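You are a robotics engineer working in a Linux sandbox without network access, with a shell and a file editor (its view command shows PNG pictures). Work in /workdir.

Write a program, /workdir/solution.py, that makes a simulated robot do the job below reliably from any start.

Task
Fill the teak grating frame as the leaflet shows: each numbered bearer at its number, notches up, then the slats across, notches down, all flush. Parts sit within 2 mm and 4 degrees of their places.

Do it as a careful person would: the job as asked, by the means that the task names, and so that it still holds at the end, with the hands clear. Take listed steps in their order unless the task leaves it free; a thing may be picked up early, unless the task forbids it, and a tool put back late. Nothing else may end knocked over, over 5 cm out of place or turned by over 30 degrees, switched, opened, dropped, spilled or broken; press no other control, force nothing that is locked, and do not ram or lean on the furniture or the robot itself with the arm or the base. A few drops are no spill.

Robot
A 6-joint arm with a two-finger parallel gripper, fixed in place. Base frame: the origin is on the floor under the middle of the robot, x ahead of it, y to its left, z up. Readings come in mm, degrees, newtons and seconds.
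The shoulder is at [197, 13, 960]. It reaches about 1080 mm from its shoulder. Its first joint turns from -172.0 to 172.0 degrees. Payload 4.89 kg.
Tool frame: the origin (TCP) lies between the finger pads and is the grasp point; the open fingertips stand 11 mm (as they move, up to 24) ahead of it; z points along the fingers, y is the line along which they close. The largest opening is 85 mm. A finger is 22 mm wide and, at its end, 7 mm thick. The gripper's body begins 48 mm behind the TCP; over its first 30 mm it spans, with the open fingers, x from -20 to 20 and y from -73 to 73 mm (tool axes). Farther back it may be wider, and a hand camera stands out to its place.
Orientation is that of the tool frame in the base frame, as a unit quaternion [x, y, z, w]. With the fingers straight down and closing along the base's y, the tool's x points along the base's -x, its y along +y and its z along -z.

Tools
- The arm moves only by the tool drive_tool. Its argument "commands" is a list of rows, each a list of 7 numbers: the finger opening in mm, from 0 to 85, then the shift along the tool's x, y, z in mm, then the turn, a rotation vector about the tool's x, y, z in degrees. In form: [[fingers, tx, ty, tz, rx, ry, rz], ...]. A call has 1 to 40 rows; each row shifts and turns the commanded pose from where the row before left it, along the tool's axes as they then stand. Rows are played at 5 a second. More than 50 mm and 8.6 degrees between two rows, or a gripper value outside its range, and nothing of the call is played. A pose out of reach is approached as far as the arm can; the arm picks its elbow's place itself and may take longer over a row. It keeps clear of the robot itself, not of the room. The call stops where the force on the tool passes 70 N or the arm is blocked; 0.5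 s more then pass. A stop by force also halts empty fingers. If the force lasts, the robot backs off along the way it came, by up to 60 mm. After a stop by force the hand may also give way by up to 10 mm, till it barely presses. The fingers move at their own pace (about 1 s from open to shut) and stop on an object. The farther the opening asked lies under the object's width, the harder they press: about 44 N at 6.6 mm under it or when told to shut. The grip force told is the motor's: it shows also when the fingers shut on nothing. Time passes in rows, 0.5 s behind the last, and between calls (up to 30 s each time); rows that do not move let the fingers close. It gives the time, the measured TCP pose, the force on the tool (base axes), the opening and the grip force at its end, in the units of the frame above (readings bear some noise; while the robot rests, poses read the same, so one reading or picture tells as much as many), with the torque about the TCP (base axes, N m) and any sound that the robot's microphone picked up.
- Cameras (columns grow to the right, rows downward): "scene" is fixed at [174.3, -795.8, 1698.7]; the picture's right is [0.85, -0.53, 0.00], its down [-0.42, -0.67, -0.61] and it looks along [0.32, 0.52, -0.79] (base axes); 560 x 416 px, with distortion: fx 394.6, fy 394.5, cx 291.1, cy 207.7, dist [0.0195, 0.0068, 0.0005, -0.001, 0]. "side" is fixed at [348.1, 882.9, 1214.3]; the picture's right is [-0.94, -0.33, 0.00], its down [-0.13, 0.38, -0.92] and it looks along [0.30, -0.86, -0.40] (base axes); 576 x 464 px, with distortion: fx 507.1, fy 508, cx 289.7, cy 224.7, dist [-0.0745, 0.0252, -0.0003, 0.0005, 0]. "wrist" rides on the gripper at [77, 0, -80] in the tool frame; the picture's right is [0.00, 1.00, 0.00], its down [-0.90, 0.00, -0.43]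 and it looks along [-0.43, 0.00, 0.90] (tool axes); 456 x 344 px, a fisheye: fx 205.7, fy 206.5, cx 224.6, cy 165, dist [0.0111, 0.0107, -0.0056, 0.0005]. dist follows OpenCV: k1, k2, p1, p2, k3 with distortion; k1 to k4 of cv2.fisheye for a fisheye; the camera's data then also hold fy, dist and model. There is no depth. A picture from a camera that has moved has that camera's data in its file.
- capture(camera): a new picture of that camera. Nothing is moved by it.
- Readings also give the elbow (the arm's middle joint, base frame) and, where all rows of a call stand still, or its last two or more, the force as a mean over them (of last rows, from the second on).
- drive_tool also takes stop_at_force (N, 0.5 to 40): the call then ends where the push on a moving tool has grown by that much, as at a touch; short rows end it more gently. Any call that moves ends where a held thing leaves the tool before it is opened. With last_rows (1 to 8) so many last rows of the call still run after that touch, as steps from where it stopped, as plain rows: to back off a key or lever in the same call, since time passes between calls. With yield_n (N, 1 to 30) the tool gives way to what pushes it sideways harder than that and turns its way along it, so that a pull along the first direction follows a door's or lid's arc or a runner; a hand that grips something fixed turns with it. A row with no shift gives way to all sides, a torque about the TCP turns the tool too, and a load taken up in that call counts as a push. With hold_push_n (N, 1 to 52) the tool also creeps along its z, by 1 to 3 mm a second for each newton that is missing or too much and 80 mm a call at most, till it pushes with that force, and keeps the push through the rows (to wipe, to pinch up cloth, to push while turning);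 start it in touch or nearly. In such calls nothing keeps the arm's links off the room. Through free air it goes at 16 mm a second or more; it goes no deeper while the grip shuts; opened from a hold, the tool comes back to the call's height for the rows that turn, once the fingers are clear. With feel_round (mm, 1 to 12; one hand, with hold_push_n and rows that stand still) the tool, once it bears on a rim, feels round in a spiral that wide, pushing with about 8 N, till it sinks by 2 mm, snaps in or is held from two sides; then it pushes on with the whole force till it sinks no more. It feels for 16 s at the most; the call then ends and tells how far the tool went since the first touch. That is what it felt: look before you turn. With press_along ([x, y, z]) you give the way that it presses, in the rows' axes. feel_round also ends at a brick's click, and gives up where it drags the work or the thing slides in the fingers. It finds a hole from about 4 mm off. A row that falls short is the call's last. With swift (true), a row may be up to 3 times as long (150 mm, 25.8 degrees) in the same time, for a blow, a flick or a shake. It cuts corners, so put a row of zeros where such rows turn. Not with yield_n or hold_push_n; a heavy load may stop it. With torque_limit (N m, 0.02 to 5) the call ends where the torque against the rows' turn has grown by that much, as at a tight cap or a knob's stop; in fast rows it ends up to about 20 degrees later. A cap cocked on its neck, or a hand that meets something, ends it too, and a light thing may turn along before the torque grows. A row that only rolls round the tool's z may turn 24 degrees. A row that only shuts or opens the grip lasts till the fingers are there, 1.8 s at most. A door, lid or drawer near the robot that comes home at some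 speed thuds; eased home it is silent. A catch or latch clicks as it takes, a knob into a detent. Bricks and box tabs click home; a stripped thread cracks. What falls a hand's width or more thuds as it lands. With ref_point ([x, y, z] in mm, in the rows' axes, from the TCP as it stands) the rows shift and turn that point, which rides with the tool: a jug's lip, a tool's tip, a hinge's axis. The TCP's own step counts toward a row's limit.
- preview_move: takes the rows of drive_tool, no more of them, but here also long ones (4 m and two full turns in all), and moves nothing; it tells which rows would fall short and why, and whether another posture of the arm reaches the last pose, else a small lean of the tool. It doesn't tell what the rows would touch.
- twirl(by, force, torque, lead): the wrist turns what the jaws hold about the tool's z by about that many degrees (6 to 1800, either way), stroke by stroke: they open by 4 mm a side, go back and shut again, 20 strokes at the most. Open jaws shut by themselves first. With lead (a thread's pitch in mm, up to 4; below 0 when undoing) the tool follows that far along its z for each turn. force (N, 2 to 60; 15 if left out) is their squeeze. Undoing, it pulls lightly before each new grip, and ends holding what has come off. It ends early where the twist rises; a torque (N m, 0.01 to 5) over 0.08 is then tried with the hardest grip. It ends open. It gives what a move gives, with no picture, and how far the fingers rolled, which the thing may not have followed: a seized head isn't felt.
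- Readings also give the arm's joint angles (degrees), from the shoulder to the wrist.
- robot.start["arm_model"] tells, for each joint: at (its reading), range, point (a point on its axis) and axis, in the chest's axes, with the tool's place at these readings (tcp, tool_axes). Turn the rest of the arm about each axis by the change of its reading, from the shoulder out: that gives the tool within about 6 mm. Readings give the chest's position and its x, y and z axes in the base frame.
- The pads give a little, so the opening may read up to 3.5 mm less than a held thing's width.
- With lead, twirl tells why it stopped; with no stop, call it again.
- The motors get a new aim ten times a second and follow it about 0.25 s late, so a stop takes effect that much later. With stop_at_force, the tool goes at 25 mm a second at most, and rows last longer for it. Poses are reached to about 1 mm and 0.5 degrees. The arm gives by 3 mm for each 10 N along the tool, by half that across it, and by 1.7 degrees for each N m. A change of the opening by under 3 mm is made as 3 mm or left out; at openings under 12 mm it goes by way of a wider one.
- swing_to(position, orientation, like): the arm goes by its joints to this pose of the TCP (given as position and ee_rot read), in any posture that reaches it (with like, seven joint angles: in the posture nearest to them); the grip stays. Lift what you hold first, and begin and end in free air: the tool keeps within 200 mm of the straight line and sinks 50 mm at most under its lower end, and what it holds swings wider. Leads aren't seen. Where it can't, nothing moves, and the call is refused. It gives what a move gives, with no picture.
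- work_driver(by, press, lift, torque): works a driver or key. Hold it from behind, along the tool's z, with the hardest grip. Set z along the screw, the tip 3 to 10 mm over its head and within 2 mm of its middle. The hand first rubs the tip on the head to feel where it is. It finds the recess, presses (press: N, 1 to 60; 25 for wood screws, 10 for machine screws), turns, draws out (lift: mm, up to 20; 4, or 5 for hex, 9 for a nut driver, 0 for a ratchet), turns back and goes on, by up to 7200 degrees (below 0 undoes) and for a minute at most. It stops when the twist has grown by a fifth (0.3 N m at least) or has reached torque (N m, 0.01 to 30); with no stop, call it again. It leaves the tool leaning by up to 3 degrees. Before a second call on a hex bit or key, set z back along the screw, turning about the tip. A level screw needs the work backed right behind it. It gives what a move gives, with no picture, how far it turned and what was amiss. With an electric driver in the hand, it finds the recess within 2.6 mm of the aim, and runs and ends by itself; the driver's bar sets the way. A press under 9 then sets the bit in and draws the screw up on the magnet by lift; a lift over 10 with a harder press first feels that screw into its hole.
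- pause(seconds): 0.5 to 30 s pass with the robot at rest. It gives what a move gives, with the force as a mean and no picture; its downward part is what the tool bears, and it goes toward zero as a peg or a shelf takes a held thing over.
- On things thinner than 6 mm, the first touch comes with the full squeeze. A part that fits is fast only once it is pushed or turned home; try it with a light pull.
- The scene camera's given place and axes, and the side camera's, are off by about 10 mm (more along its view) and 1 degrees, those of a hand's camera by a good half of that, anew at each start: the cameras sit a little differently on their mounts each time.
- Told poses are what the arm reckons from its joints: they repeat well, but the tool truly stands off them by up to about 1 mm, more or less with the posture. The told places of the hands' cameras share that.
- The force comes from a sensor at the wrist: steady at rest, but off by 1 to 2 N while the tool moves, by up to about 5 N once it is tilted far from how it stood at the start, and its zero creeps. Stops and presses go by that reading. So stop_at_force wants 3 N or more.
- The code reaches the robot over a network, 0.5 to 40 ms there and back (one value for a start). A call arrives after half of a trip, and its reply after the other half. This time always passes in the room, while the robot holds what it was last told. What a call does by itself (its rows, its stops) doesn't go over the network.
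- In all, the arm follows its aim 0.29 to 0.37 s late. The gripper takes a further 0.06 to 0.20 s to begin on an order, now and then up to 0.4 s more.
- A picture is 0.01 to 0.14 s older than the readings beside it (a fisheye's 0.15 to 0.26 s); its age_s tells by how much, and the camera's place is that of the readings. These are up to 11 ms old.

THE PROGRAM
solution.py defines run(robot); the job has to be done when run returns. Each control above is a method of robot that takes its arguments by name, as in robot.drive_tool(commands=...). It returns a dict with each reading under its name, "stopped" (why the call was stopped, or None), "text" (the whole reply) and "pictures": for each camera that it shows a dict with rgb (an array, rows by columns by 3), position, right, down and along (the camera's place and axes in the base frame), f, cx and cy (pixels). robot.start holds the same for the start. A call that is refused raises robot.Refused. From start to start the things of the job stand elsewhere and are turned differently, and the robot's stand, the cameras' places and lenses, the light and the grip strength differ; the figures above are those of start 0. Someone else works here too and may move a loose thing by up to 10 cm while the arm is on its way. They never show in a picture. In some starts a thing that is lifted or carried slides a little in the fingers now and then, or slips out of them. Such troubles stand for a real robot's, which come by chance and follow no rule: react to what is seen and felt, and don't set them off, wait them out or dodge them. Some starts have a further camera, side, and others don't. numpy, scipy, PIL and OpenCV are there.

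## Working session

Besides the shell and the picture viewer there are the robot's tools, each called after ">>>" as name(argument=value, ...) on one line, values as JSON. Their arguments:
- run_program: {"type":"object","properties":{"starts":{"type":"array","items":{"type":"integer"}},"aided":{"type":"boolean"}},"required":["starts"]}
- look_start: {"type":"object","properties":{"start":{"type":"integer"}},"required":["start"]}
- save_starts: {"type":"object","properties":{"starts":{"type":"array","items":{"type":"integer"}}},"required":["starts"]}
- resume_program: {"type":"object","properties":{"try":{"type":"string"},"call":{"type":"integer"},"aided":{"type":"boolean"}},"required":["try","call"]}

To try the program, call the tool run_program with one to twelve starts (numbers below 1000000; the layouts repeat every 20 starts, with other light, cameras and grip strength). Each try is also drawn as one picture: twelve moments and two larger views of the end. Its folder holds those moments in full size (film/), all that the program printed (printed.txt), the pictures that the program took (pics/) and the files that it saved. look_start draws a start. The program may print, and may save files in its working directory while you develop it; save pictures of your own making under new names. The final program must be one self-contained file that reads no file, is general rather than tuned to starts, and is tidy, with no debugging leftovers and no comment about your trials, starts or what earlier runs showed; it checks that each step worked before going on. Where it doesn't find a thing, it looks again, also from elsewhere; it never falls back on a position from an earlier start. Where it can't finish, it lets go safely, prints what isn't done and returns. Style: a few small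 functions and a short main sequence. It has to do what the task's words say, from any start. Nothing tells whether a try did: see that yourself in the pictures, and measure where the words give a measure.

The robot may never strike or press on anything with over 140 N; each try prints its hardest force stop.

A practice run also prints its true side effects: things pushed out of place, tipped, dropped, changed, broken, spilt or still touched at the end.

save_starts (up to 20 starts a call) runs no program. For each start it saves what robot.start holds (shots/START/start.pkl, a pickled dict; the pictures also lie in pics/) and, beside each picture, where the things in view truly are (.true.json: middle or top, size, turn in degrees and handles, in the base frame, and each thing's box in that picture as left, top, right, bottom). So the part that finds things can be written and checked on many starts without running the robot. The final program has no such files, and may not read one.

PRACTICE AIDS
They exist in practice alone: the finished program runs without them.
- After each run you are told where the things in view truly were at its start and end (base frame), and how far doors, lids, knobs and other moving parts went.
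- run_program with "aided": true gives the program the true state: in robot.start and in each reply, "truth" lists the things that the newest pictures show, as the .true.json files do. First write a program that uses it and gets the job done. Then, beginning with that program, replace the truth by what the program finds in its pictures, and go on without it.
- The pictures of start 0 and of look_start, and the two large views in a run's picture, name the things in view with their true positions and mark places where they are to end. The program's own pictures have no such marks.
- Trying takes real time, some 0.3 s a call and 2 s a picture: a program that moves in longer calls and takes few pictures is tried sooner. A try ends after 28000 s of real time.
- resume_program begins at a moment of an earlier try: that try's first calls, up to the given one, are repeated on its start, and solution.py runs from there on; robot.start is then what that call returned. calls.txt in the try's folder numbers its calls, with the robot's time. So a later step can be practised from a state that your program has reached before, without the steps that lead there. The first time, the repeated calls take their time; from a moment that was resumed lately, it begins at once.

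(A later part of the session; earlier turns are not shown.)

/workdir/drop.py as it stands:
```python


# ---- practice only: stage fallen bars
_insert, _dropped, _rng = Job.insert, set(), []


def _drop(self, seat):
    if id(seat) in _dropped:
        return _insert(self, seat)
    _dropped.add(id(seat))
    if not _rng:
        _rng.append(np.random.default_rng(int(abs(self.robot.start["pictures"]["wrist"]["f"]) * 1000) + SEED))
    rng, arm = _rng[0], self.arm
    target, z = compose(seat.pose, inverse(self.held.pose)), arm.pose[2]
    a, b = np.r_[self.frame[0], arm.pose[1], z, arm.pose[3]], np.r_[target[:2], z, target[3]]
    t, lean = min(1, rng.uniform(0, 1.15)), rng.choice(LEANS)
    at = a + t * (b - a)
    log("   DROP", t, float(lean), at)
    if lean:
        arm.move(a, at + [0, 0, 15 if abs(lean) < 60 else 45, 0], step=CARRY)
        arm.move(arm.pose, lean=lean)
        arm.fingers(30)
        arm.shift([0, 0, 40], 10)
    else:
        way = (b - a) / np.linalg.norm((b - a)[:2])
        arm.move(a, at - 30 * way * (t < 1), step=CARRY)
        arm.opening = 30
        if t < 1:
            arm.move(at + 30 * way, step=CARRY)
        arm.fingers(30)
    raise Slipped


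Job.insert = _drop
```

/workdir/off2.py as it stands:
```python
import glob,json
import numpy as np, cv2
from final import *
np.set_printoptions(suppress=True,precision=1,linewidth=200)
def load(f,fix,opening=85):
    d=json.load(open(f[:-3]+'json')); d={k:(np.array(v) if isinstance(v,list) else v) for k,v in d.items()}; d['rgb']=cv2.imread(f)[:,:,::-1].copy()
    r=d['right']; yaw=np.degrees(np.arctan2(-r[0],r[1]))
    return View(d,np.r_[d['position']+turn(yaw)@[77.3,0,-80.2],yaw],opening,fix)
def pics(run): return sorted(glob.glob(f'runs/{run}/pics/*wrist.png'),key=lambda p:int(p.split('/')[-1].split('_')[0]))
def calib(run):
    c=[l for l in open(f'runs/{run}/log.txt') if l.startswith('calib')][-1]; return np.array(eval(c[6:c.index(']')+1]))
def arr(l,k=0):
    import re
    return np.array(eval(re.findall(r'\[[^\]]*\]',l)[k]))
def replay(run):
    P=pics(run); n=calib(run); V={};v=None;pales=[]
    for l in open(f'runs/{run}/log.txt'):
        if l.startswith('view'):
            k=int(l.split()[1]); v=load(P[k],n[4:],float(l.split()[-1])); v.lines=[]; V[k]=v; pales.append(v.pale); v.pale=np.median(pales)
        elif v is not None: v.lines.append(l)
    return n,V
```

```bash
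cd /workdir && cat ed.py mk.py stress.py stresslib.py; cat /tmp/seq.py; ls runs | tail -25
```

```text
s=open('final.py').read()
def sub(a,b,count=1):
    global s
    assert s.count(a)>=1,a
    s=s.replace(a,b,count)
def between(a,b,new):
    global s
    i=s.index(a); j=s.index(b,i) if b else len(s)
    s=s[:i]+new+s[j:]
def save(): open('final.py','w').write(s)
import sys
s=open('final.py').read()
if len(sys.argv)>1: s+=open('trace.py').read()
if len(sys.argv)>2: s+=open('drop.py').read()+f'SEED={sys.argv[1]}\nLEANS={sys.argv[2]}\n'
open('solution.py','w').write(s)
import sys,copy
from off3 import *
import off2,off3
rng=np.random.default_rng(1)
KINDS={'none':(1,(1,1,1),0,0),'bright':(1.35,(1,1,1),0,0),'dark':(0.65,(1,1,1),0,2),'warm':(1,(1.07,1,0.92),0,0),'cool':(1,(0.93,1,1.08),0,0),'blur':(1,(1,1,1),0.8,0),'noise':(1,(1,1,1),0,5)}
def perturbed(V,kind):
    g,c,b,n=KINDS[kind]; out=[];pales=[]
    for v in V:
        d=dict(v.lens); im=d['rgb'].astype(np.float32)*g*np.array(c,np.float32)
        if b: im=cv2.GaussianBlur(im,(0,0),b)
        if n: im=im+rng.normal(0,n,im.shape)
        d['rgb']=np.clip(im,0,255).astype(np.uint8)
        w=View(d,v.hand,v.opening,v.fix); w.name=v.name; pales.append(w.pale); w.pale=np.median(pales); out.append(w)
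    return out
L=np.r_[BEARER_LENGTHS,SLAT_LENGTH]
def under(v,frame):
    bs=[b for b in find_bars([v],frame,v.hand,270,270) if b.distance(v.hand[:3])<5 and not b.tip_needed(v)]
    return next((b for b in bs if abs(b.length-L).min()<(4.5 if b.is_bearer else 7)),None)
for d in sorted(glob.glob(f'runs/{sys.argv[1]}_*')):
    frame,V=setup(d[5:]); h=[v.place[2]-847 for v in V]
    pairs=[i for i in range(16,len(V)-2) if 150<h[i]<175 and h[i+1]<45][:14]
    for i in pairs: V[i+1].opening=23
    ref={i:under(V[i],frame) for i in pairs}; res={}
    for kind in KINDS:
        W=perturbed(V,kind); bad=[]
        if spot_frame(W[0]) is None: bad.append('F0')
        _,s=fit([W[1]],lambda p:placed(frame_edges(),p),frame,30,(9,6,4,3,2))
        if s<0.85: bad.append(f'F1:{s:.2f}')
        for i in pairs:
            if ref[i] is None: continue
            b=under(W[i],frame)
            if b is None or abs(b.length-ref[i].length)>4: bad.append('i'+W[i].name); b=copy.deepcopy(ref[i])
            b.length=L[abs(b.length-L).argmin()]
            if not b.fit_to(W[i+1],0.01,(5,3,2)): bad.append('f'+W[i+1].name)
            elif not b.shows_in(W[i+1]): bad.append('s'+W[i+1].name)
        if kind!='none': bad=[x for x in bad if x[1:] not in [y[1:] for y in res.get('none',[])]]
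        if bad: res[kind]=bad
    print(d[5:],round(float(V[16].dark)),sum(r is None for r in ref.values()),{k:' '.join(v) for k,v in res.items()},flush=True)
import sys,copy
from off3 import *
import off2,off3
rng=np.random.default_rng(1)
KINDS={'none':(1,(1,1,1),0,0),'bright':(1.35,(1,1,1),0,0),'dark':(0.65,(1,1,1),0,2),'warm':(1,(1.07,1,0.92),0,0),'cool':(1,(0.93,1,1.08),0,0),'blur':(1,(1,1,1),0.8,0),'noise':(1,(1,1,1),0,5)}
def perturbed(V,kind):
    g,c,b,n=KINDS[kind]; out=[];pales=[]
    for v in V:
        d=dict(v.lens); im=d['rgb'].astype(np.float32)*g*np.array(c,np.float32)
        if b: im=cv2.GaussianBlur(im,(0,0),b)
        if n: im=im+rng.normal(0,n,im.shape)
        d['rgb']=np.clip(im,0,255).astype(np.uint8)
        w=View(d,v.hand,v.opening,v.fix); w.name=v.name; pales.append(w.pale); w.pale=np.median(pales); out.append(w)
    return out
L=np.r_[BEARER_LENGTHS,SLAT_LENGTH]
def under(v,frame):
    bs=[b for b in find_bars([v],frame,v.hand,270,270) if b.distance(v.hand[:3])<5 and not b.tip_needed(v)]
    return next((b for b in bs if abs(b.length-L).min()<(4.5 if b.is_bearer else 7)),None)
import glob,json,cv2,numpy as np,os,re
out={}
for d in sorted(glob.glob('runs/030_*'))+sorted(glob.glob('runs/031_*')):
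    fs=sorted(glob.glob(d+'/pics/*wrist.json'),key=lambda f:int(os.path.basename(f).split('_')[0]))
    z=[json.load(open(f))['position'][2]-80-767 for f in fs]
    ev=[]
    for i in range(11,len(z)-2):
        if abs(z[i]-240)<8 and abs(z[i+1]-160)<8 and abs(z[i+2]-120)<8: ev.append(i)
    surveys=sum(abs(v-290)<8 for v in z[11:])/6
    print(d,len(fs),'surveys',round(surveys,1),'tracks',[(os.path.basename(fs[i])[:3],round(z[i-1])) for i in ev])
    out[d]=[[fs[j][:-5]+'.png' for j in (i-1,i,i+2)] for i in ev]
json.dump(out,open('/tmp/ev.json','w'))
038_start2707
039_start2707
040_start13
040_start15
040_start7
041_start3010
041_start3111
041_start3212
041_start3313
041_start3414
041_start3515
041_start3616
041_start3717
041_start3818
041_start3919
042_start4000
042_start4101
042_start4202
042_start4303
042_start4404
042_start4505
042_start4606
042_start4707
042_start4808
042_start4909
```

```bash
cd /workdir && awk 'length>120' final.py; python3 mk.py && cp final.py final_v043.py && cmp final.py solution.py && python3 -c "import ast;ast.parse(open('solution.py').read());print('ok')"
```

```text
ok
```

>>> run_program(starts=[4303], aided=false)

```text
start 4303: the program ran to its end; ended at 697 s after 426 calls; force stops 0; side effects: none; picture: runs/043_start4303/film.png
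truly, at the start (base frame, mm): grating bearer middle [639.0, 382.0, 749.0], turned -1.0 degrees; grating bearer middle [696.0, 531.0, 749.0], turned 7.0 degrees; grating bearer middle [609.0, 267.0, 749.0], turned 0.0 degrees; grating bearer middle [655.0, 422.0, 749.0], turned -2.0 degrees; grating bearer middle [599.0, 319.0, 749.0], turned 6.0 degrees; grating bearer middle [658.0, 481.0, 749.0], turned 0.0 degrees; grating slat middle [600.0, -170.0, 749.0], turned 4.0 degrees; grating slat middle [645.0, -228.0, 749.0], turned -1.0 degrees; grating slat middle [661.0, -271.0, 749.0], turned 4.0 degrees; grating slat middle [642.0, -310.0, 749.0], turned 0.0 degrees; grating slat middle [655.0, -346.0, 749.0], turned -1.0 degrees; grating slat middle [659.0, -380.0, 749.0], turned 0.0 degrees; grating slat middle [700.0, -461.0, 749.0], turned 160.0 degrees
truly, at the end (base frame, mm): grating bearer middle [567.0, 50.0, 758.0], turned 90.0 degrees; grating bearer middle [601.0, 50.0, 758.0], turned 90.0 degrees; grating bearer middle [635.0, 50.0, 758.0], turned 90.0 degrees; grating bearer middle [669.0, 50.0, 758.0], turned 90.0 degrees; grating bearer middle [703.0, 50.0, 758.0], turned 90.0 degrees; grating bearer middle [737.0, 50.0, 758.0], turned 90.0 degrees; grating slat middle [652.0, 152.0, 758.0], turned 0.0 degrees; grating slat middle [652.0, 118.0, 758.0], turned 0.0 degrees; grating slat middle [652.0, 84.0, 758.0], turned 0.0 degrees; grating slat middle [652.0, 50.0, 758.0], turned 0.0 degrees; grating slat middle [652.0, 16.0, 758.0], turned 0.0 degrees; grating slat middle [652.0, -18.0, 758.0], turned 0.0 degrees; grating slat middle [652.0, -52.0, 758.0], turned -180.0 degrees; leaflet middle [944.0, 134.0, 873.0], turned -85.0 degrees
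```

View /workdir/runs/043_start4303/film.png

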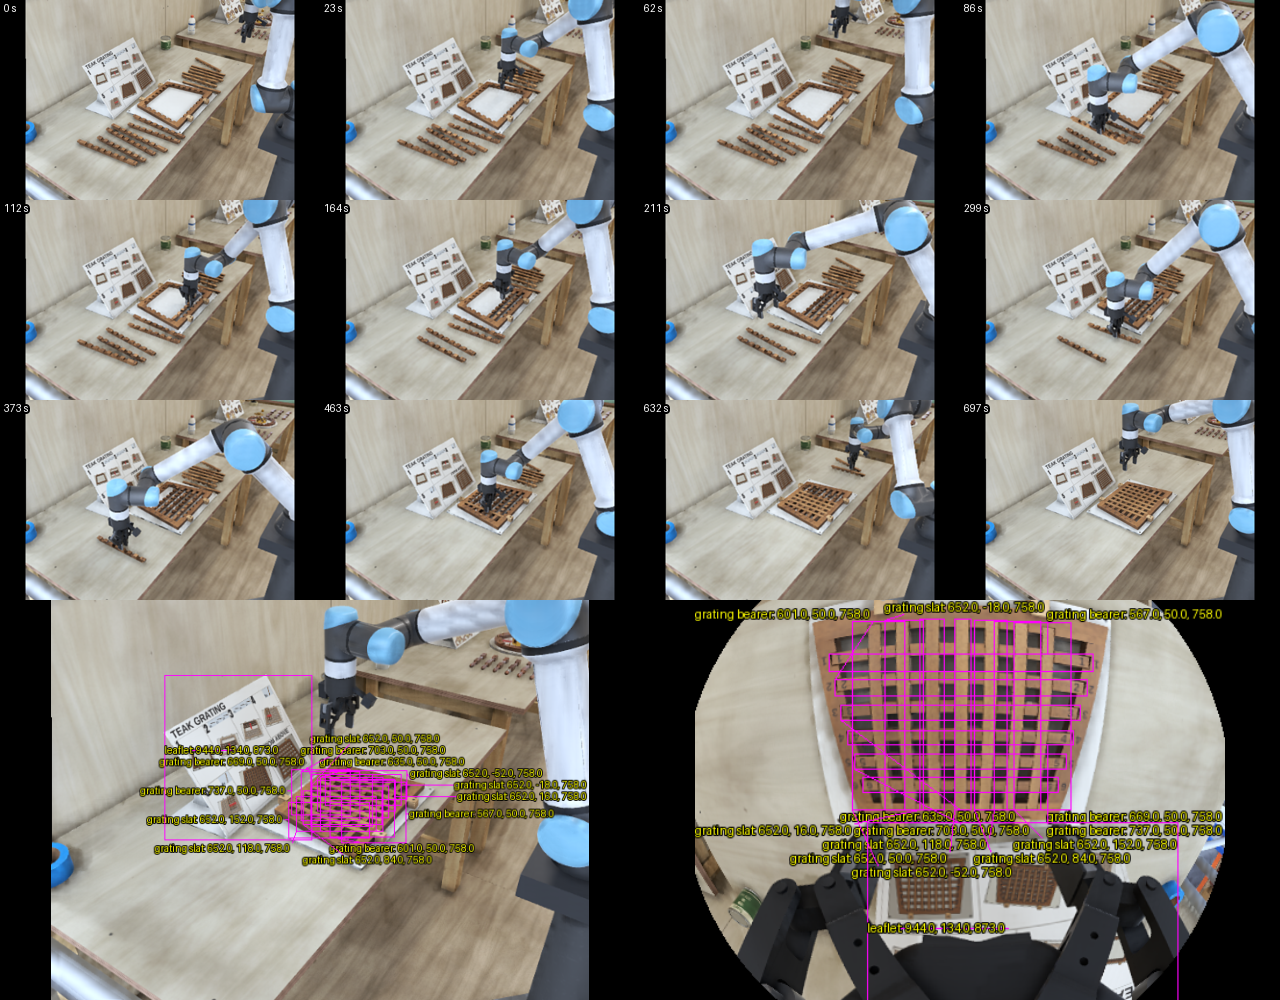

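```bash
cd /workdir && cat runs/043_start4303/printed.txt; ls runs/043_start4303 runs/043_start4303/film
```

```text
runs/043_start4303:
calls.txt
film
film.png
pics
printed.txt
solution.py

runs/043_start4303/film:
00_0s.png
01_23s.png
02_62s.png
03_86s.png
04_112s.png
05_164s.png
06_211s.png
07_299s.png
08_373s.png
09_463s.png
10_632s.png
11_697s.png
```

>>> run_program(starts=[5000,5101,5202,5303,5404,5505,5606,5707,5808,5909], aided=false)

```text
start 5000: the program ran to its end; ended at 622 s after 370 calls; force stops 0; side effects: none; picture: runs/044_start5000/film.png
truly, at the start (base frame, mm): grating bearer middle [647.0, 232.0, 749.0], turned -1.0 degrees; grating bearer middle [704.0, 382.0, 749.0], turned 174.0 degrees; grating bearer middle [585.0, 130.0, 749.0], turned -6.0 degrees; grating bearer middle [629.0, 273.0, 749.0], turned 0.0 degrees; grating bearer middle [611.0, 189.0, 749.0], turned 1.0 degrees; grating bearer middle [591.0, 323.0, 749.0], turned 1.0 degrees; grating slat middle [519.0, -338.0, 749.0], turned 1.0 degrees; grating slat middle [608.0, -380.0, 749.0], turned 0.0 degrees; grating slat middle [600.0, -420.0, 749.0], turned 0.0 degrees; grating slat middle [538.0, -469.0, 749.0], turned 0.0 degrees; grating slat middle [608.0, -500.0, 749.0], turned 0.0 degrees; grating slat middle [584.0, -544.0, 749.0], turned 0.0 degrees; grating slat middle [589.0, -638.0, 749.0], turned 161.0 degrees
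truly, at the end (base frame, mm): grating bearer middle [517.0, -100.0, 758.0], turned 90.0 degrees; grating bearer middle [551.0, -100.0, 758.0], turned -90.0 degrees; grating bearer middle [585.0, -100.0, 758.0], turned 90.0 degrees; grating bearer middle [619.0, -100.0, 758.0], turned 90.0 degrees; grating bearer middle [653.0, -100.0, 758.0], turned 90.0 degrees; grating bearer middle [687.0, -100.0, 758.0], turned 90.0 degrees; grating slat middle [602.0, 2.0, 758.0], turned 0.0 degrees; grating slat middle [602.0, -32.0, 758.0], turned 0.0 degrees; grating slat middle [602.0, -66.0, 758.0], turned 0.0 degrees; grating slat middle [602.0, -100.0, 758.0], turned 0.0 degrees; grating slat middle [602.0, -134.0, 758.0], turned 0.0 degrees; grating slat middle [602.0, -168.0, 758.0], turned 0.0 degrees; grating slat middle [602.0, -202.0, 758.0], turned -180.0 degrees; leaflet middle [970.0, -95.0, 873.0], turned -92.0 degrees

start 5101: the program ran to its end; ended at 692 s after 417 calls; force stops 0; side effects: none; picture: runs/044_start5101/film.png
truly, at the start (base frame, mm): grating bearer middle [737.0, 225.0, 749.0], turned 4.0 degrees; grating bearer middle [760.0, 394.0, 749.0], turned -2.0 degrees; grating bearer middle [773.0, 123.0, 749.0], turned 1.0 degrees; grating bearer middle [747.0, 271.0, 749.0], turned -1.0 degrees; grating bearer middle [719.0, 169.0, 749.0], turned -3.0 degrees; grating bearer middle [892.0, 327.0, 749.0], turned -9.0 degrees; grating slat middle [685.0, -339.0, 749.0], turned -1.0 degrees; grating slat middle [769.0, -378.0, 749.0], turned 0.0 degrees; grating slat middle [762.0, -413.0, 749.0], turned 1.0 degrees; grating slat middle [795.0, -457.0, 749.0], turned 3.0 degrees; grating slat middle [758.0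, -500.0, 749.0], turned 0.0 degrees; grating slat middle [750.0, -537.0, 749.0], turned 1.0 degrees; grating slat middle [798.0, -620.0, 749.0], turned -14.0 degrees
truly, at the end (base frame, mm): grating bearer middle [667.0, -100.0, 758.0], turned 90.0 degrees; grating bearer middle [701.0, -100.0, 758.0], turned 90.0 degrees; grating bearer middle [735.0, -100.0, 758.0], turned 90.0 degrees; grating bearer middle [769.0, -100.0, 758.0], turned 90.0 degrees; grating bearer middle [803.0, -100.0, 758.0], turned 90.0 degrees; grating bearer middle [837.0, -100.0, 758.0], turned 90.0 degrees; grating slat middle [752.0, 2.0, 758.0], turned 0.0 degrees; grating slat middle [752.0, -32.0, 758.0], turned 0.0 degrees; grating slat middle [752.0, -66.0, 758.0], turned 0.0 degrees; grating slat middle [752.0, -100.0, 758.0], turned 0.0 degrees; grating slat middle [752.0, -134.0, 758.0], turned 0.0 degrees; grating slat middle [752.0, -168.0, 758.0], turned 0.0 degrees; grating slat middle [752.0, -202.0, 758.0], turned 0.0 degrees; leaflet middle [1121.0, -137.0, 873.0], turned -96.0 degrees

start 5202: the program ran to its end; ended at 580 s after 375 calls; force stops 0; side effects: none; picture: runs/044_start5202/film.png
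truly, at the start (base frame, mm): grating bearer middle [680.0, 424.0, 749.0], turned 0.0 degrees; grating bearer middle [712.0, 563.0, 749.0], turned 0.0 degrees; grating bearer middle [749.0, 331.0, 749.0], turned -7.0 degrees; grating bearer middle [690.0, 473.0, 749.0], turned -1.0 degrees; grating bearer middle [695.0, 383.0, 749.0], turned -1.0 degrees; grating bearer middle [691.0, 520.0, 749.0], turned -1.0 degrees; grating slat middle [664.0, -141.0, 749.0], turned -3.0 degrees; grating slat middle [708.0, -180.0, 749.0], turned 0.0 degrees; grating slat middle [785.0, -213.0, 749.0], turned -1.0 degrees; grating slat middle [735.0, -259.0, 749.0], turned 0.0 degrees; grating slat middle [708.0, -300.0, 749.0], turned 0.0 degrees; grating slat middle [661.0, -359.0, 749.0], turned 10.0 degrees; grating slat middle [683.0, -438.0, 749.0], turned 11.0 degrees
truly, at the end (base frame, mm): grating bearer middle [617.0, 100.0, 758.0], turned 90.0 degrees; grating bearer middle [651.0, 100.0, 758.0], turned 90.0 degrees; grating bearer middle [685.0, 100.0, 758.0], turned 90.0 degrees; grating bearer middle [719.0, 100.0, 758.0], turned 90.0 degrees; grating bearer middle [753.0, 100.0, 758.0], turned 90.0 degrees; grating bearer middle [787.0, 100.0, 758.0], turned 90.0 degrees; grating slat middle [702.0, 202.0, 758.0], turned 0.0 degrees; grating slat middle [702.0, 168.0, 758.0], turned 0.0 degrees; grating slat middle [702.0, 134.0, 758.0], turned 0.0 degrees; grating slat middle [702.0, 100.0, 758.0], turned 0.0 degrees; grating slat middle [702.0, 66.0, 758.0], turned 0.0 degrees; grating slat middle [702.0, 32.0, 758.0], turned 0.0 degrees; grating slat middle [702.0, -2.0, 758.0], turned 0.0 degrees; leaflet middle [1082.0, 222.0, 873.0], turned -82.0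 degrees

start 5303: the program ran to its end; ended at 925 s after 550 calls; force stops 0; side effects: none; picture: runs/044_start5303/film.png
truly, at the start (base frame, mm): grating bearer middle [639.0, 382.0, 749.0], turned -1.0 degrees; grating bearer middle [696.0, 531.0, 749.0], turned 7.0 degrees; grating bearer middle [609.0, 267.0, 749.0], turned 0.0 degrees; grating bearer middle [655.0, 422.0, 749.0], turned -2.0 degrees; grating bearer middle [599.0, 319.0, 749.0], turned 6.0 degrees; grating bearer middle [658.0, 481.0, 749.0], turned 0.0 degrees; grating slat middle [600.0, -170.0, 749.0], turned 4.0 degrees; grating slat middle [645.0, -228.0, 749.0], turned -1.0 degrees; grating slat middle [661.0, -271.0, 749.0], turned 4.0 degrees; grating slat middle [642.0, -310.0, 749.0], turned 0.0 degrees; grating slat middle [655.0, -346.0, 749.0], turned -1.0 degrees; grating slat middle [659.0, -380.0, 749.0], turned 0.0 degrees; grating slat middle [700.0, -461.0, 749.0], turned 160.0 degrees
truly, at the end (base frame, mm): grating bearer middle [567.0, 50.0, 758.0], turned 90.0 degrees; grating bearer middle [601.0, 50.0, 758.0], turned 90.0 degrees; grating bearer middle [635.0, 50.0, 758.0], turned 90.0 degrees; grating bearer middle [669.0, 50.0, 758.0], turned 90.0 degrees; grating bearer middle [703.0, 50.0, 758.0], turned 90.0 degrees; grating bearer middle [737.0, 50.0, 758.0], turned 90.0 degrees; grating slat middle [652.0, 152.0, 758.0], turned 0.0 degrees; grating slat middle [652.0, 118.0, 758.0], turned 0.0 degrees; grating slat middle [652.0, 84.0, 758.0], turned 0.0 degrees; grating slat middle [652.0, 50.0, 758.0], turned 0.0 degrees; grating slat middle [652.0, 16.0, 758.0], turned 0.0 degrees; grating slat middle [652.0,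 -18.0, 758.0], turned 0.0 degrees; grating slat middle [652.0, -52.0, 758.0], turned -180.0 degrees; leaflet middle [944.0, 134.0, 873.0], turned -85.0 degrees

start 5404: the program ran to its end; ended at 812 s after 484 calls; force stops 0; side effects: none; picture: runs/044_start5404/film.png
truly, at the start (base frame, mm): grating bearer middle [790.0, 366.0, 749.0], turned 0.0 degrees; grating bearer middle [748.0, 573.0, 749.0], turned 162.0 degrees; grating bearer middle [722.0, 273.0, 749.0], turned 2.0 degrees; grating bearer middle [731.0, 418.0, 749.0], turned 3.0 degrees; grating bearer middle [735.0, 322.0, 749.0], turned 0.0 degrees; grating bearer middle [645.0, 468.0, 749.0], turned -4.0 degrees; grating slat middle [704.0, -176.0, 749.0], turned 7.0 degrees; grating slat middle [649.0, -230.0, 749.0], turned 0.0 degrees; grating slat middle [703.0, -270.0, 749.0], turned 1.0 degrees; grating slat middle [702.0, -308.0, 749.0], turned 2.0 degrees; grating slat middle [670.0, -355.0, 749.0], turned 2.0 degrees; grating slat middle [645.0, -403.0, 749.0], turned 2.0 degrees; grating slat middle [672.0, -480.0, 749.0], turned 1.0 degrees
truly, at the end (base frame, mm): grating bearer middle [617.0, 50.0, 758.0], turned 90.0 degrees; grating bearer middle [651.0, 50.0, 758.0], turned -90.0 degrees; grating bearer middle [685.0, 49.0, 758.0], turned 90.0 degrees; grating bearer middle [719.0, 50.0, 758.0], turned 90.0 degrees; grating bearer middle [753.0, 50.0, 758.0], turned 90.0 degrees; grating bearer middle [787.0, 50.0, 758.0], turned 90.0 degrees; grating slat middle [702.0, 152.0, 758.0], turned 0.0 degrees; grating slat middle [702.0, 118.0, 758.0], turned 0.0 degrees; grating slat middle [702.0, 84.0, 758.0], turned 0.0 degrees; grating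 slat middle [702.0, 50.0, 758.0], turned 0.0 degrees; grating slat middle [702.0, 16.0, 758.0], turned 0.0 degrees; grating slat middle [702.0, -18.0, 758.0], turned 0.0 degrees; grating slat middle [702.0, -52.0, 758.0], turned 0.0 degrees; leaflet middle [1071.0, 32.0, 873.0], turned -74.0 degrees

start 5505: the program ran to its end; ended at 616 s after 374 calls; force stops 0; side effects: none; picture: runs/044_start5505/film.png
truly, at the start (base frame, mm): grating bearer middle [703.0, 283.0, 749.0], turned -2.0 degrees; grating bearer middle [822.0, 416.0, 749.0], turned 173.0 degrees; grating bearer middle [774.0, 170.0, 749.0], turned -5.0 degrees; grating bearer middle [652.0, 319.0, 749.0], turned 0.0 degrees; grating bearer middle [734.0, 236.0, 749.0], turned -4.0 degrees; grating bearer middle [652.0, 359.0, 749.0], turned -178.0 degrees; grating slat middle [721.0, -284.0, 749.0], turned -4.0 degrees; grating slat middle [660.0, -333.0, 749.0], turned 3.0 degrees; grating slat middle [650.0, -370.0, 749.0], turned 0.0 degrees; grating slat middle [620.0, -412.0, 749.0], turned -3.0 degrees; grating slat middle [658.0, -450.0, 749.0], turned 0.0 degrees; grating slat middle [741.0, -490.0, 749.0], turned -3.0 degrees; grating slat middle [686.0, -619.0, 749.0], turned -6.0 degrees
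truly, at the end (base frame, mm): grating bearer middle [567.0, -50.0, 758.0], turned 90.0 degrees; grating bearer middle [601.0, -50.0, 758.0], turned -90.0 degrees; grating bearer middle [635.0, -50.0, 758.0], turned 90.0 degrees; grating bearer middle [669.0, -50.0, 758.0], turned 90.0 degrees; grating bearer middle [703.0, -50.0, 758.0], turned 90.0 degrees; grating bearer middle [737.0, -50.0, 758.0], turned -90.0 degrees; grating slat middle [652.0, 52.0, 758.0], turned 0.0 degrees; grating slat middle [652.0, 18.0, 758.0], turned 0.0 degrees; grating slat middle [652.0, -16.0, 758.0], turned 0.0 degrees; grating slat middle [652.0, -50.0, 758.0], turned 0.0 degrees; grating slat middle [652.0, -84.0, 758.0], turned 0.0 degrees; grating slat middle [652.0, -118.0, 758.0], turned 0.0 degrees; grating slat middle [652.0, -152.0, 758.0], turned 0.0 degrees; leaflet middle [997.0, -124.0, 873.0], turned -91.0 degrees

start 5606: the program ran to its end; ended at 592 s after 365 calls; force stops 0; side effects: none; picture: runs/044_start5606/film.png
truly, at the start (base frame, mm): grating bearer middle [647.0, 274.0, 749.0], turned 1.0 degrees; grating bearer middle [681.0, 423.0, 749.0], turned -179.0 degrees; grating bearer middle [629.0, 184.0, 749.0], turned -4.0 degrees; grating bearer middle [711.0, 314.0, 749.0], turned -179.0 degrees; grating bearer middle [667.0, 227.0, 749.0], turned -1.0 degrees; grating bearer middle [637.0, 356.0, 749.0], turned -1.0 degrees; grating slat middle [657.0, -282.0, 749.0], turned -3.0 degrees; grating slat middle [602.0, -327.0, 749.0], turned -1.0 degrees; grating slat middle [642.0, -373.0, 749.0], turned -3.0 degrees; grating slat middle [657.0, -414.0, 749.0], turned 0.0 degrees; grating slat middle [595.0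, -453.0, 749.0], turned 3.0 degrees; grating slat middle [650.0, -490.0, 749.0], turned 0.0 degrees; grating slat middle [630.0, -623.0, 749.0], turned -47.0 degrees
truly, at the end (base frame, mm): grating bearer middle [567.0, -50.0, 758.0], turned 90.0 degrees; grating bearer middle [601.0, -50.0, 758.0], turned -90.0 degrees; grating bearer middle [635.0, -50.0, 758.0], turned 90.0 degrees; grating bearer middle [669.0, -50.0, 758.0], turned -90.0 degrees; grating bearer middle [703.0, -50.0, 758.0], turned 90.0 degrees; grating bearer middle [737.0, -50.0, 758.0], turned 90.0 degrees; grating slat middle [652.0, 52.0, 758.0], turned 0.0 degrees; grating slat middle [652.0, 18.0, 758.0], turned 0.0 degrees; grating slat middle [652.0, -16.0, 758.0], turned 0.0 degrees; grating slat middle [652.0, -50.0, 758.0], turned 0.0 degrees; grating slat middle [652.0, -84.0, 758.0], turned 0.0 degrees; grating slat middle [652.0, -118.0, 758.0], turned 0.0 degrees; grating slat middle [652.0, -152.0, 758.0], turned 0.0 degrees; leaflet middle [969.0, -129.0, 873.0], turned -87.0 degrees

start 5707: the program ran to its end; ended at 615 s after 376 calls; force stops 0; side effects: none; picture: runs/044_start5707/film.png
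truly, at the start (base frame, mm): grating bearer middle [747.0, 379.0, 749.0], turned 1.0 degrees; grating bearer middle [726.0, 527.0, 749.0], turned 10.0 degrees; grating bearer middle [802.0, 292.0, 749.0], turned 4.0 degrees; grating bearer middle [794.0, 430.0, 749.0], turned 0.0 degrees; grating bearer middle [752.0, 333.0, 749.0], turned 0.0 degrees; grating bearer middle [752.0, 462.0, 749.0], turned 0.0 degrees; grating slat middle [813.0, -190.0, 749.0], turned 2.0 degrees; grating slat middle [758.0, -230.0, 749.0], turned 0.0 degrees; grating slat middle [745.0, -262.0, 749.0], turned 1.0 degrees; grating slat middle [741.0, -315.0, 749.0], turned 1.0 degrees; grating slat middle [758.0, -350.0, 749.0], turned 0.0 degrees; grating slat middle [806.0, -412.0, 749.0], turned -3.0 degrees; grating slat middle [814.0, -496.0, 749.0], turned 174.0 degrees
truly, at the end (base frame, mm): grating bearer middle [667.0, 50.0, 758.0], turned 90.0 degrees; grating bearer middle [701.0, 50.0, 758.0], turned 90.0 degrees; grating bearer middle [735.0, 50.0, 758.0], turned 90.0 degrees; grating bearer middle [769.0, 50.0, 758.0], turned 90.0 degrees; grating bearer middle [803.0, 50.0, 758.0], turned 90.0 degrees; grating bearer middle [837.0, 50.0, 758.0], turned 90.0 degrees; grating slat middle [752.0, 152.0, 758.0], turned 0.0 degrees; grating slat middle [752.0, 118.0, 758.0], turned 0.0 degrees; grating slat middle [752.0, 84.0, 758.0], turned 0.0 degrees; grating slat middle [752.0, 50.0, 758.0], turned 0.0 degrees; grating slat middle [752.0, 16.0, 758.0], turned 0.0 degrees; grating slat middle [752.0, -18.0, 758.0], turned 0.0 degrees; grating slat middle [752.0, -52.0, 758.0], turned -180.0 degrees; leaflet middle [1108.0, -74.0, 873.0], turned -108.0 degrees

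start 5808: the program ran to its end; ended at 694 s after 425 calls; force stops 0; side effects: none; picture: runs/044_start5808/film.png
truly, at the start (base frame, mm): grating bearer middle [635.0, 279.0, 749.0], turned -4.0 degrees; grating bearer middle [626.0, 437.0, 749.0], turned 16.0 degrees; grating bearer middle [611.0, 187.0, 749.0], turned 0.0 degrees; grating bearer middle [652.0, 319.0, 749.0], turned 0.0 degrees; grating bearer middle [630.0, 230.0, 749.0], turned 4.0 degrees; grating bearer middle [652.0, 362.0, 749.0], turned 0.0 degrees; grating slat middle [623.0, -275.0, 749.0], turned 6.0 degrees; grating slat middle [658.0, -330.0, 749.0], turned 0.0 degrees; grating slat middle [635.0, -378.0, 749.0], turned 0.0 degrees; grating slat middle [699.0, -414.0, 749.0], turned 0.0 degrees; grating slat middle [647.0, -455.0, 749.0], turned 0.0 degrees; grating slat middle [650.0, -490.0, 749.0], turned 0.0 degrees; grating slat middle [621.0, -610.0, 749.0], turned -19.0 degrees
truly, at the end (base frame, mm): grating bearer middle [567.0, -50.0, 758.0], turned 90.0 degrees; grating bearer middle [601.0, -50.0, 758.0], turned 90.0 degrees; grating bearer middle [635.0, -50.0, 758.0], turned 90.0 degrees; grating bearer middle [669.0, -50.0, 758.0], turned 90.0 degrees; grating bearer middle [703.0, -50.0, 758.0], turned 90.0 degrees; grating bearer middle [737.0, -50.0, 758.0], turned 90.0 degrees; grating slat middle [652.0, 52.0, 758.0], turned 0.0 degrees; grating slat middle [652.0, 18.0, 758.0], turned 0.0 degrees; grating slat middle [652.0, -16.0, 758.0], turned 0.0 degrees; grating slat middle [652.0, -50.0, 758.0], turned 0.0 degrees; grating slat middle [652.0, -84.0, 758.0], turned 0.0 degrees; grating slat middle [652.0, -118.0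, 758.0], turned 0.0 degrees; grating slat middle [652.0, -152.0, 758.0], turned 0.0 degrees; leaflet middle [931.0, -70.0, 873.0], turned -86.0 degrees

start 5909: the program ran to its end; ended at 1022 s after 609 calls; force stops 0; side effects: none; picture: runs/044_start5909/film.png
truly, at the start (base frame, mm): grating bearer middle [652.0, 222.0, 749.0], turned -2.0 degrees; grating bearer middle [622.0, 407.0, 749.0], turned 162.0 degrees; grating bearer middle [676.0, 140.0, 749.0], turned 5.0 degrees; grating bearer middle [650.0, 274.0, 749.0], turned 2.0 degrees; grating bearer middle [652.0, 183.0, 749.0], turned 0.0 degrees; grating bearer middle [628.0, 320.0, 749.0], turned 4.0 degrees; grating slat middle [701.0, -328.0, 749.0], turned 3.0 degrees; grating slat middle [755.0, -368.0, 749.0], turned 0.0 degrees; grating slat middle [641.0, -408.0, 749.0], turned 0.0 degrees; grating slat middle [590.0, -457.0, 749.0], turned 2.0 degrees; grating slat middle [688.0, -505.0, 749.0], turned 1.0 degrees; grating slat middle [622.0, -576.0, 749.0], turned -9.0 degrees; grating slat middle [716.0, -702.0, 749.0], turned 177.0 degrees
truly, at the end (base frame, mm): grating bearer middle [567.0, -100.0, 758.0], turned 90.0 degrees; grating bearer middle [601.0, -100.0, 758.0], turned -90.0 degrees; grating bearer middle [635.0, -100.0, 758.0], turned 90.0 degrees; grating bearer middle [669.0, -100.0, 758.0], turned 90.0 degrees; grating bearer middle [703.0, -100.0, 758.0], turned 90.0 degrees; grating bearer middle [737.0, -100.0, 758.0], turned 90.0 degrees; grating slat middle [652.0, -32.0, 758.0], turned 0.0 degrees; grating slat middle [652.0, 2.0, 758.0], turned 0.0 degrees; grating slat middle [652.0, -66.0, 758.0], turned 0.0 degrees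; grating slat middle [652.0, -100.0, 758.0], turned 0.0 degrees; grating slat middle [652.0, -134.0, 758.0], turned 0.0 degrees; grating slat middle [652.0, -168.0, 758.0], turned 0.0 degrees; grating slat middle [652.0, -202.0, 758.0], turned 180.0 degrees; leaflet middle [1018.0, -106.0, 873.0], turned -96.0 degrees
```

```bash
cd /workdir && for d in runs/044_*; do echo "$d: [$(cat $d/printed.txt)]"; done
sed -e "s#sorted(glob.glob('runs/030_\*'))+sorted(glob.glob('runs/031_\*'))#sorted(glob.glob('runs/04[3-9]_*'))#" /tmp/seq.py > /tmp/seq2.py && python3 /tmp/seq2.py
cat > /tmp/ends.py <<'E'
import glob,sys,os,cv2,numpy as np
ims=[]
for d in sorted(glob.glob(f'runs/{sys.argv[1]}_*')):
    f=sorted(glob.glob(d+'/pics/*wrist.png'),key=lambda f:int(os.path.basename(f).split('_')[0]))[-1]
    im=cv2.imread(f)[0:215,85:370]; im=cv2.resize(im,None,fx=1.5,fy=1.5,interpolation=cv2.INTER_CUBIC)
    cv2.putText(im,d.split('start')[1],(4,310),0,0.7,(0,0,255),2); ims.append(im)
while len(ims)%4: ims.append(np.zeros_like(ims[0]))
cv2.imwrite('v/ends.png',np.vstack([np.hstack(ims[i:i+4]) for i in range(0,len(ims),4)]))
E
python3 /tmp/ends.py 044; head -30 runs/044_start5909/calls.txt
```

```text
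runs/044_start5000: []
runs/044_start5101: []
runs/044_start5202: []
runs/044_start5303: []
runs/044_start5404: []
runs/044_start5505: []
runs/044_start5606: []
runs/044_start5707: []
runs/044_start5808: []
runs/044_start5909: []
runs/043_start4303 67 surveys 1.0 tracks [('165', 25), ('222', 25)]
runs/044_start5000 57 surveys 1.0 tracks []
runs/044_start5101 67 surveys 1.0 tracks [('140', 32), ('354', 35)]
runs/044_start5202 57 surveys 1.0 tracks []
runs/044_start5303 85 surveys 1.0 tracks [('216', 25), ('304', 33), ('335', 120), ('390', 57), ('419', 120), ('567', 35)]
runs/044_start5404 76 surveys 1.0 tracks [('239', 26), ('266', 26), ('371', 35), ('400', 121)]
runs/044_start5505 57 surveys 1.0 tracks []
runs/044_start5606 57 surveys 1.0 tracks []
runs/044_start5707 57 surveys 1.0 tracks []
runs/044_start5808 68 surveys 1.0 tracks [('141', 26), ('292', 35)]
runs/044_start5909 94 surveys 1.0 tracks [('240', 35), ('266', 35), ('301', 120), ('331', 120), ('357', 35), ('387', 121), ('417', 120), ('495', 35), ('629', 35)]
1 1.4 s drive_tool
2 3.7 s drive_tool
3 4.7 s drive_tool
4 4.7 s capture
5 6.8 s drive_tool
6 7.8 s drive_tool
7 7.8 s capture
8 10.3 s drive_tool
9 14.4 s drive_tool
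10 15.6 s drive_tool
11 16.9 s drive_tool
12 18.7 s drive_tool
13 19.7 s drive_tool
14 19.7 s capture
15 21.6 s drive_tool
16 22.6 s drive_tool
17 22.6 s capture
18 24.7 s drive_tool
19 25.7 s drive_tool
20 25.7 s capture
21 28.8 s drive_tool
22 29.8 s drive_tool
23 29.8 s capture
24 32.1 s drive_tool
25 33.1 s drive_tool
26 33.1 s capture
27 35.0 s drive_tool
28 36.0 s drive_tool
29 36.0 s capture
30 37.5 s drive_tool
```

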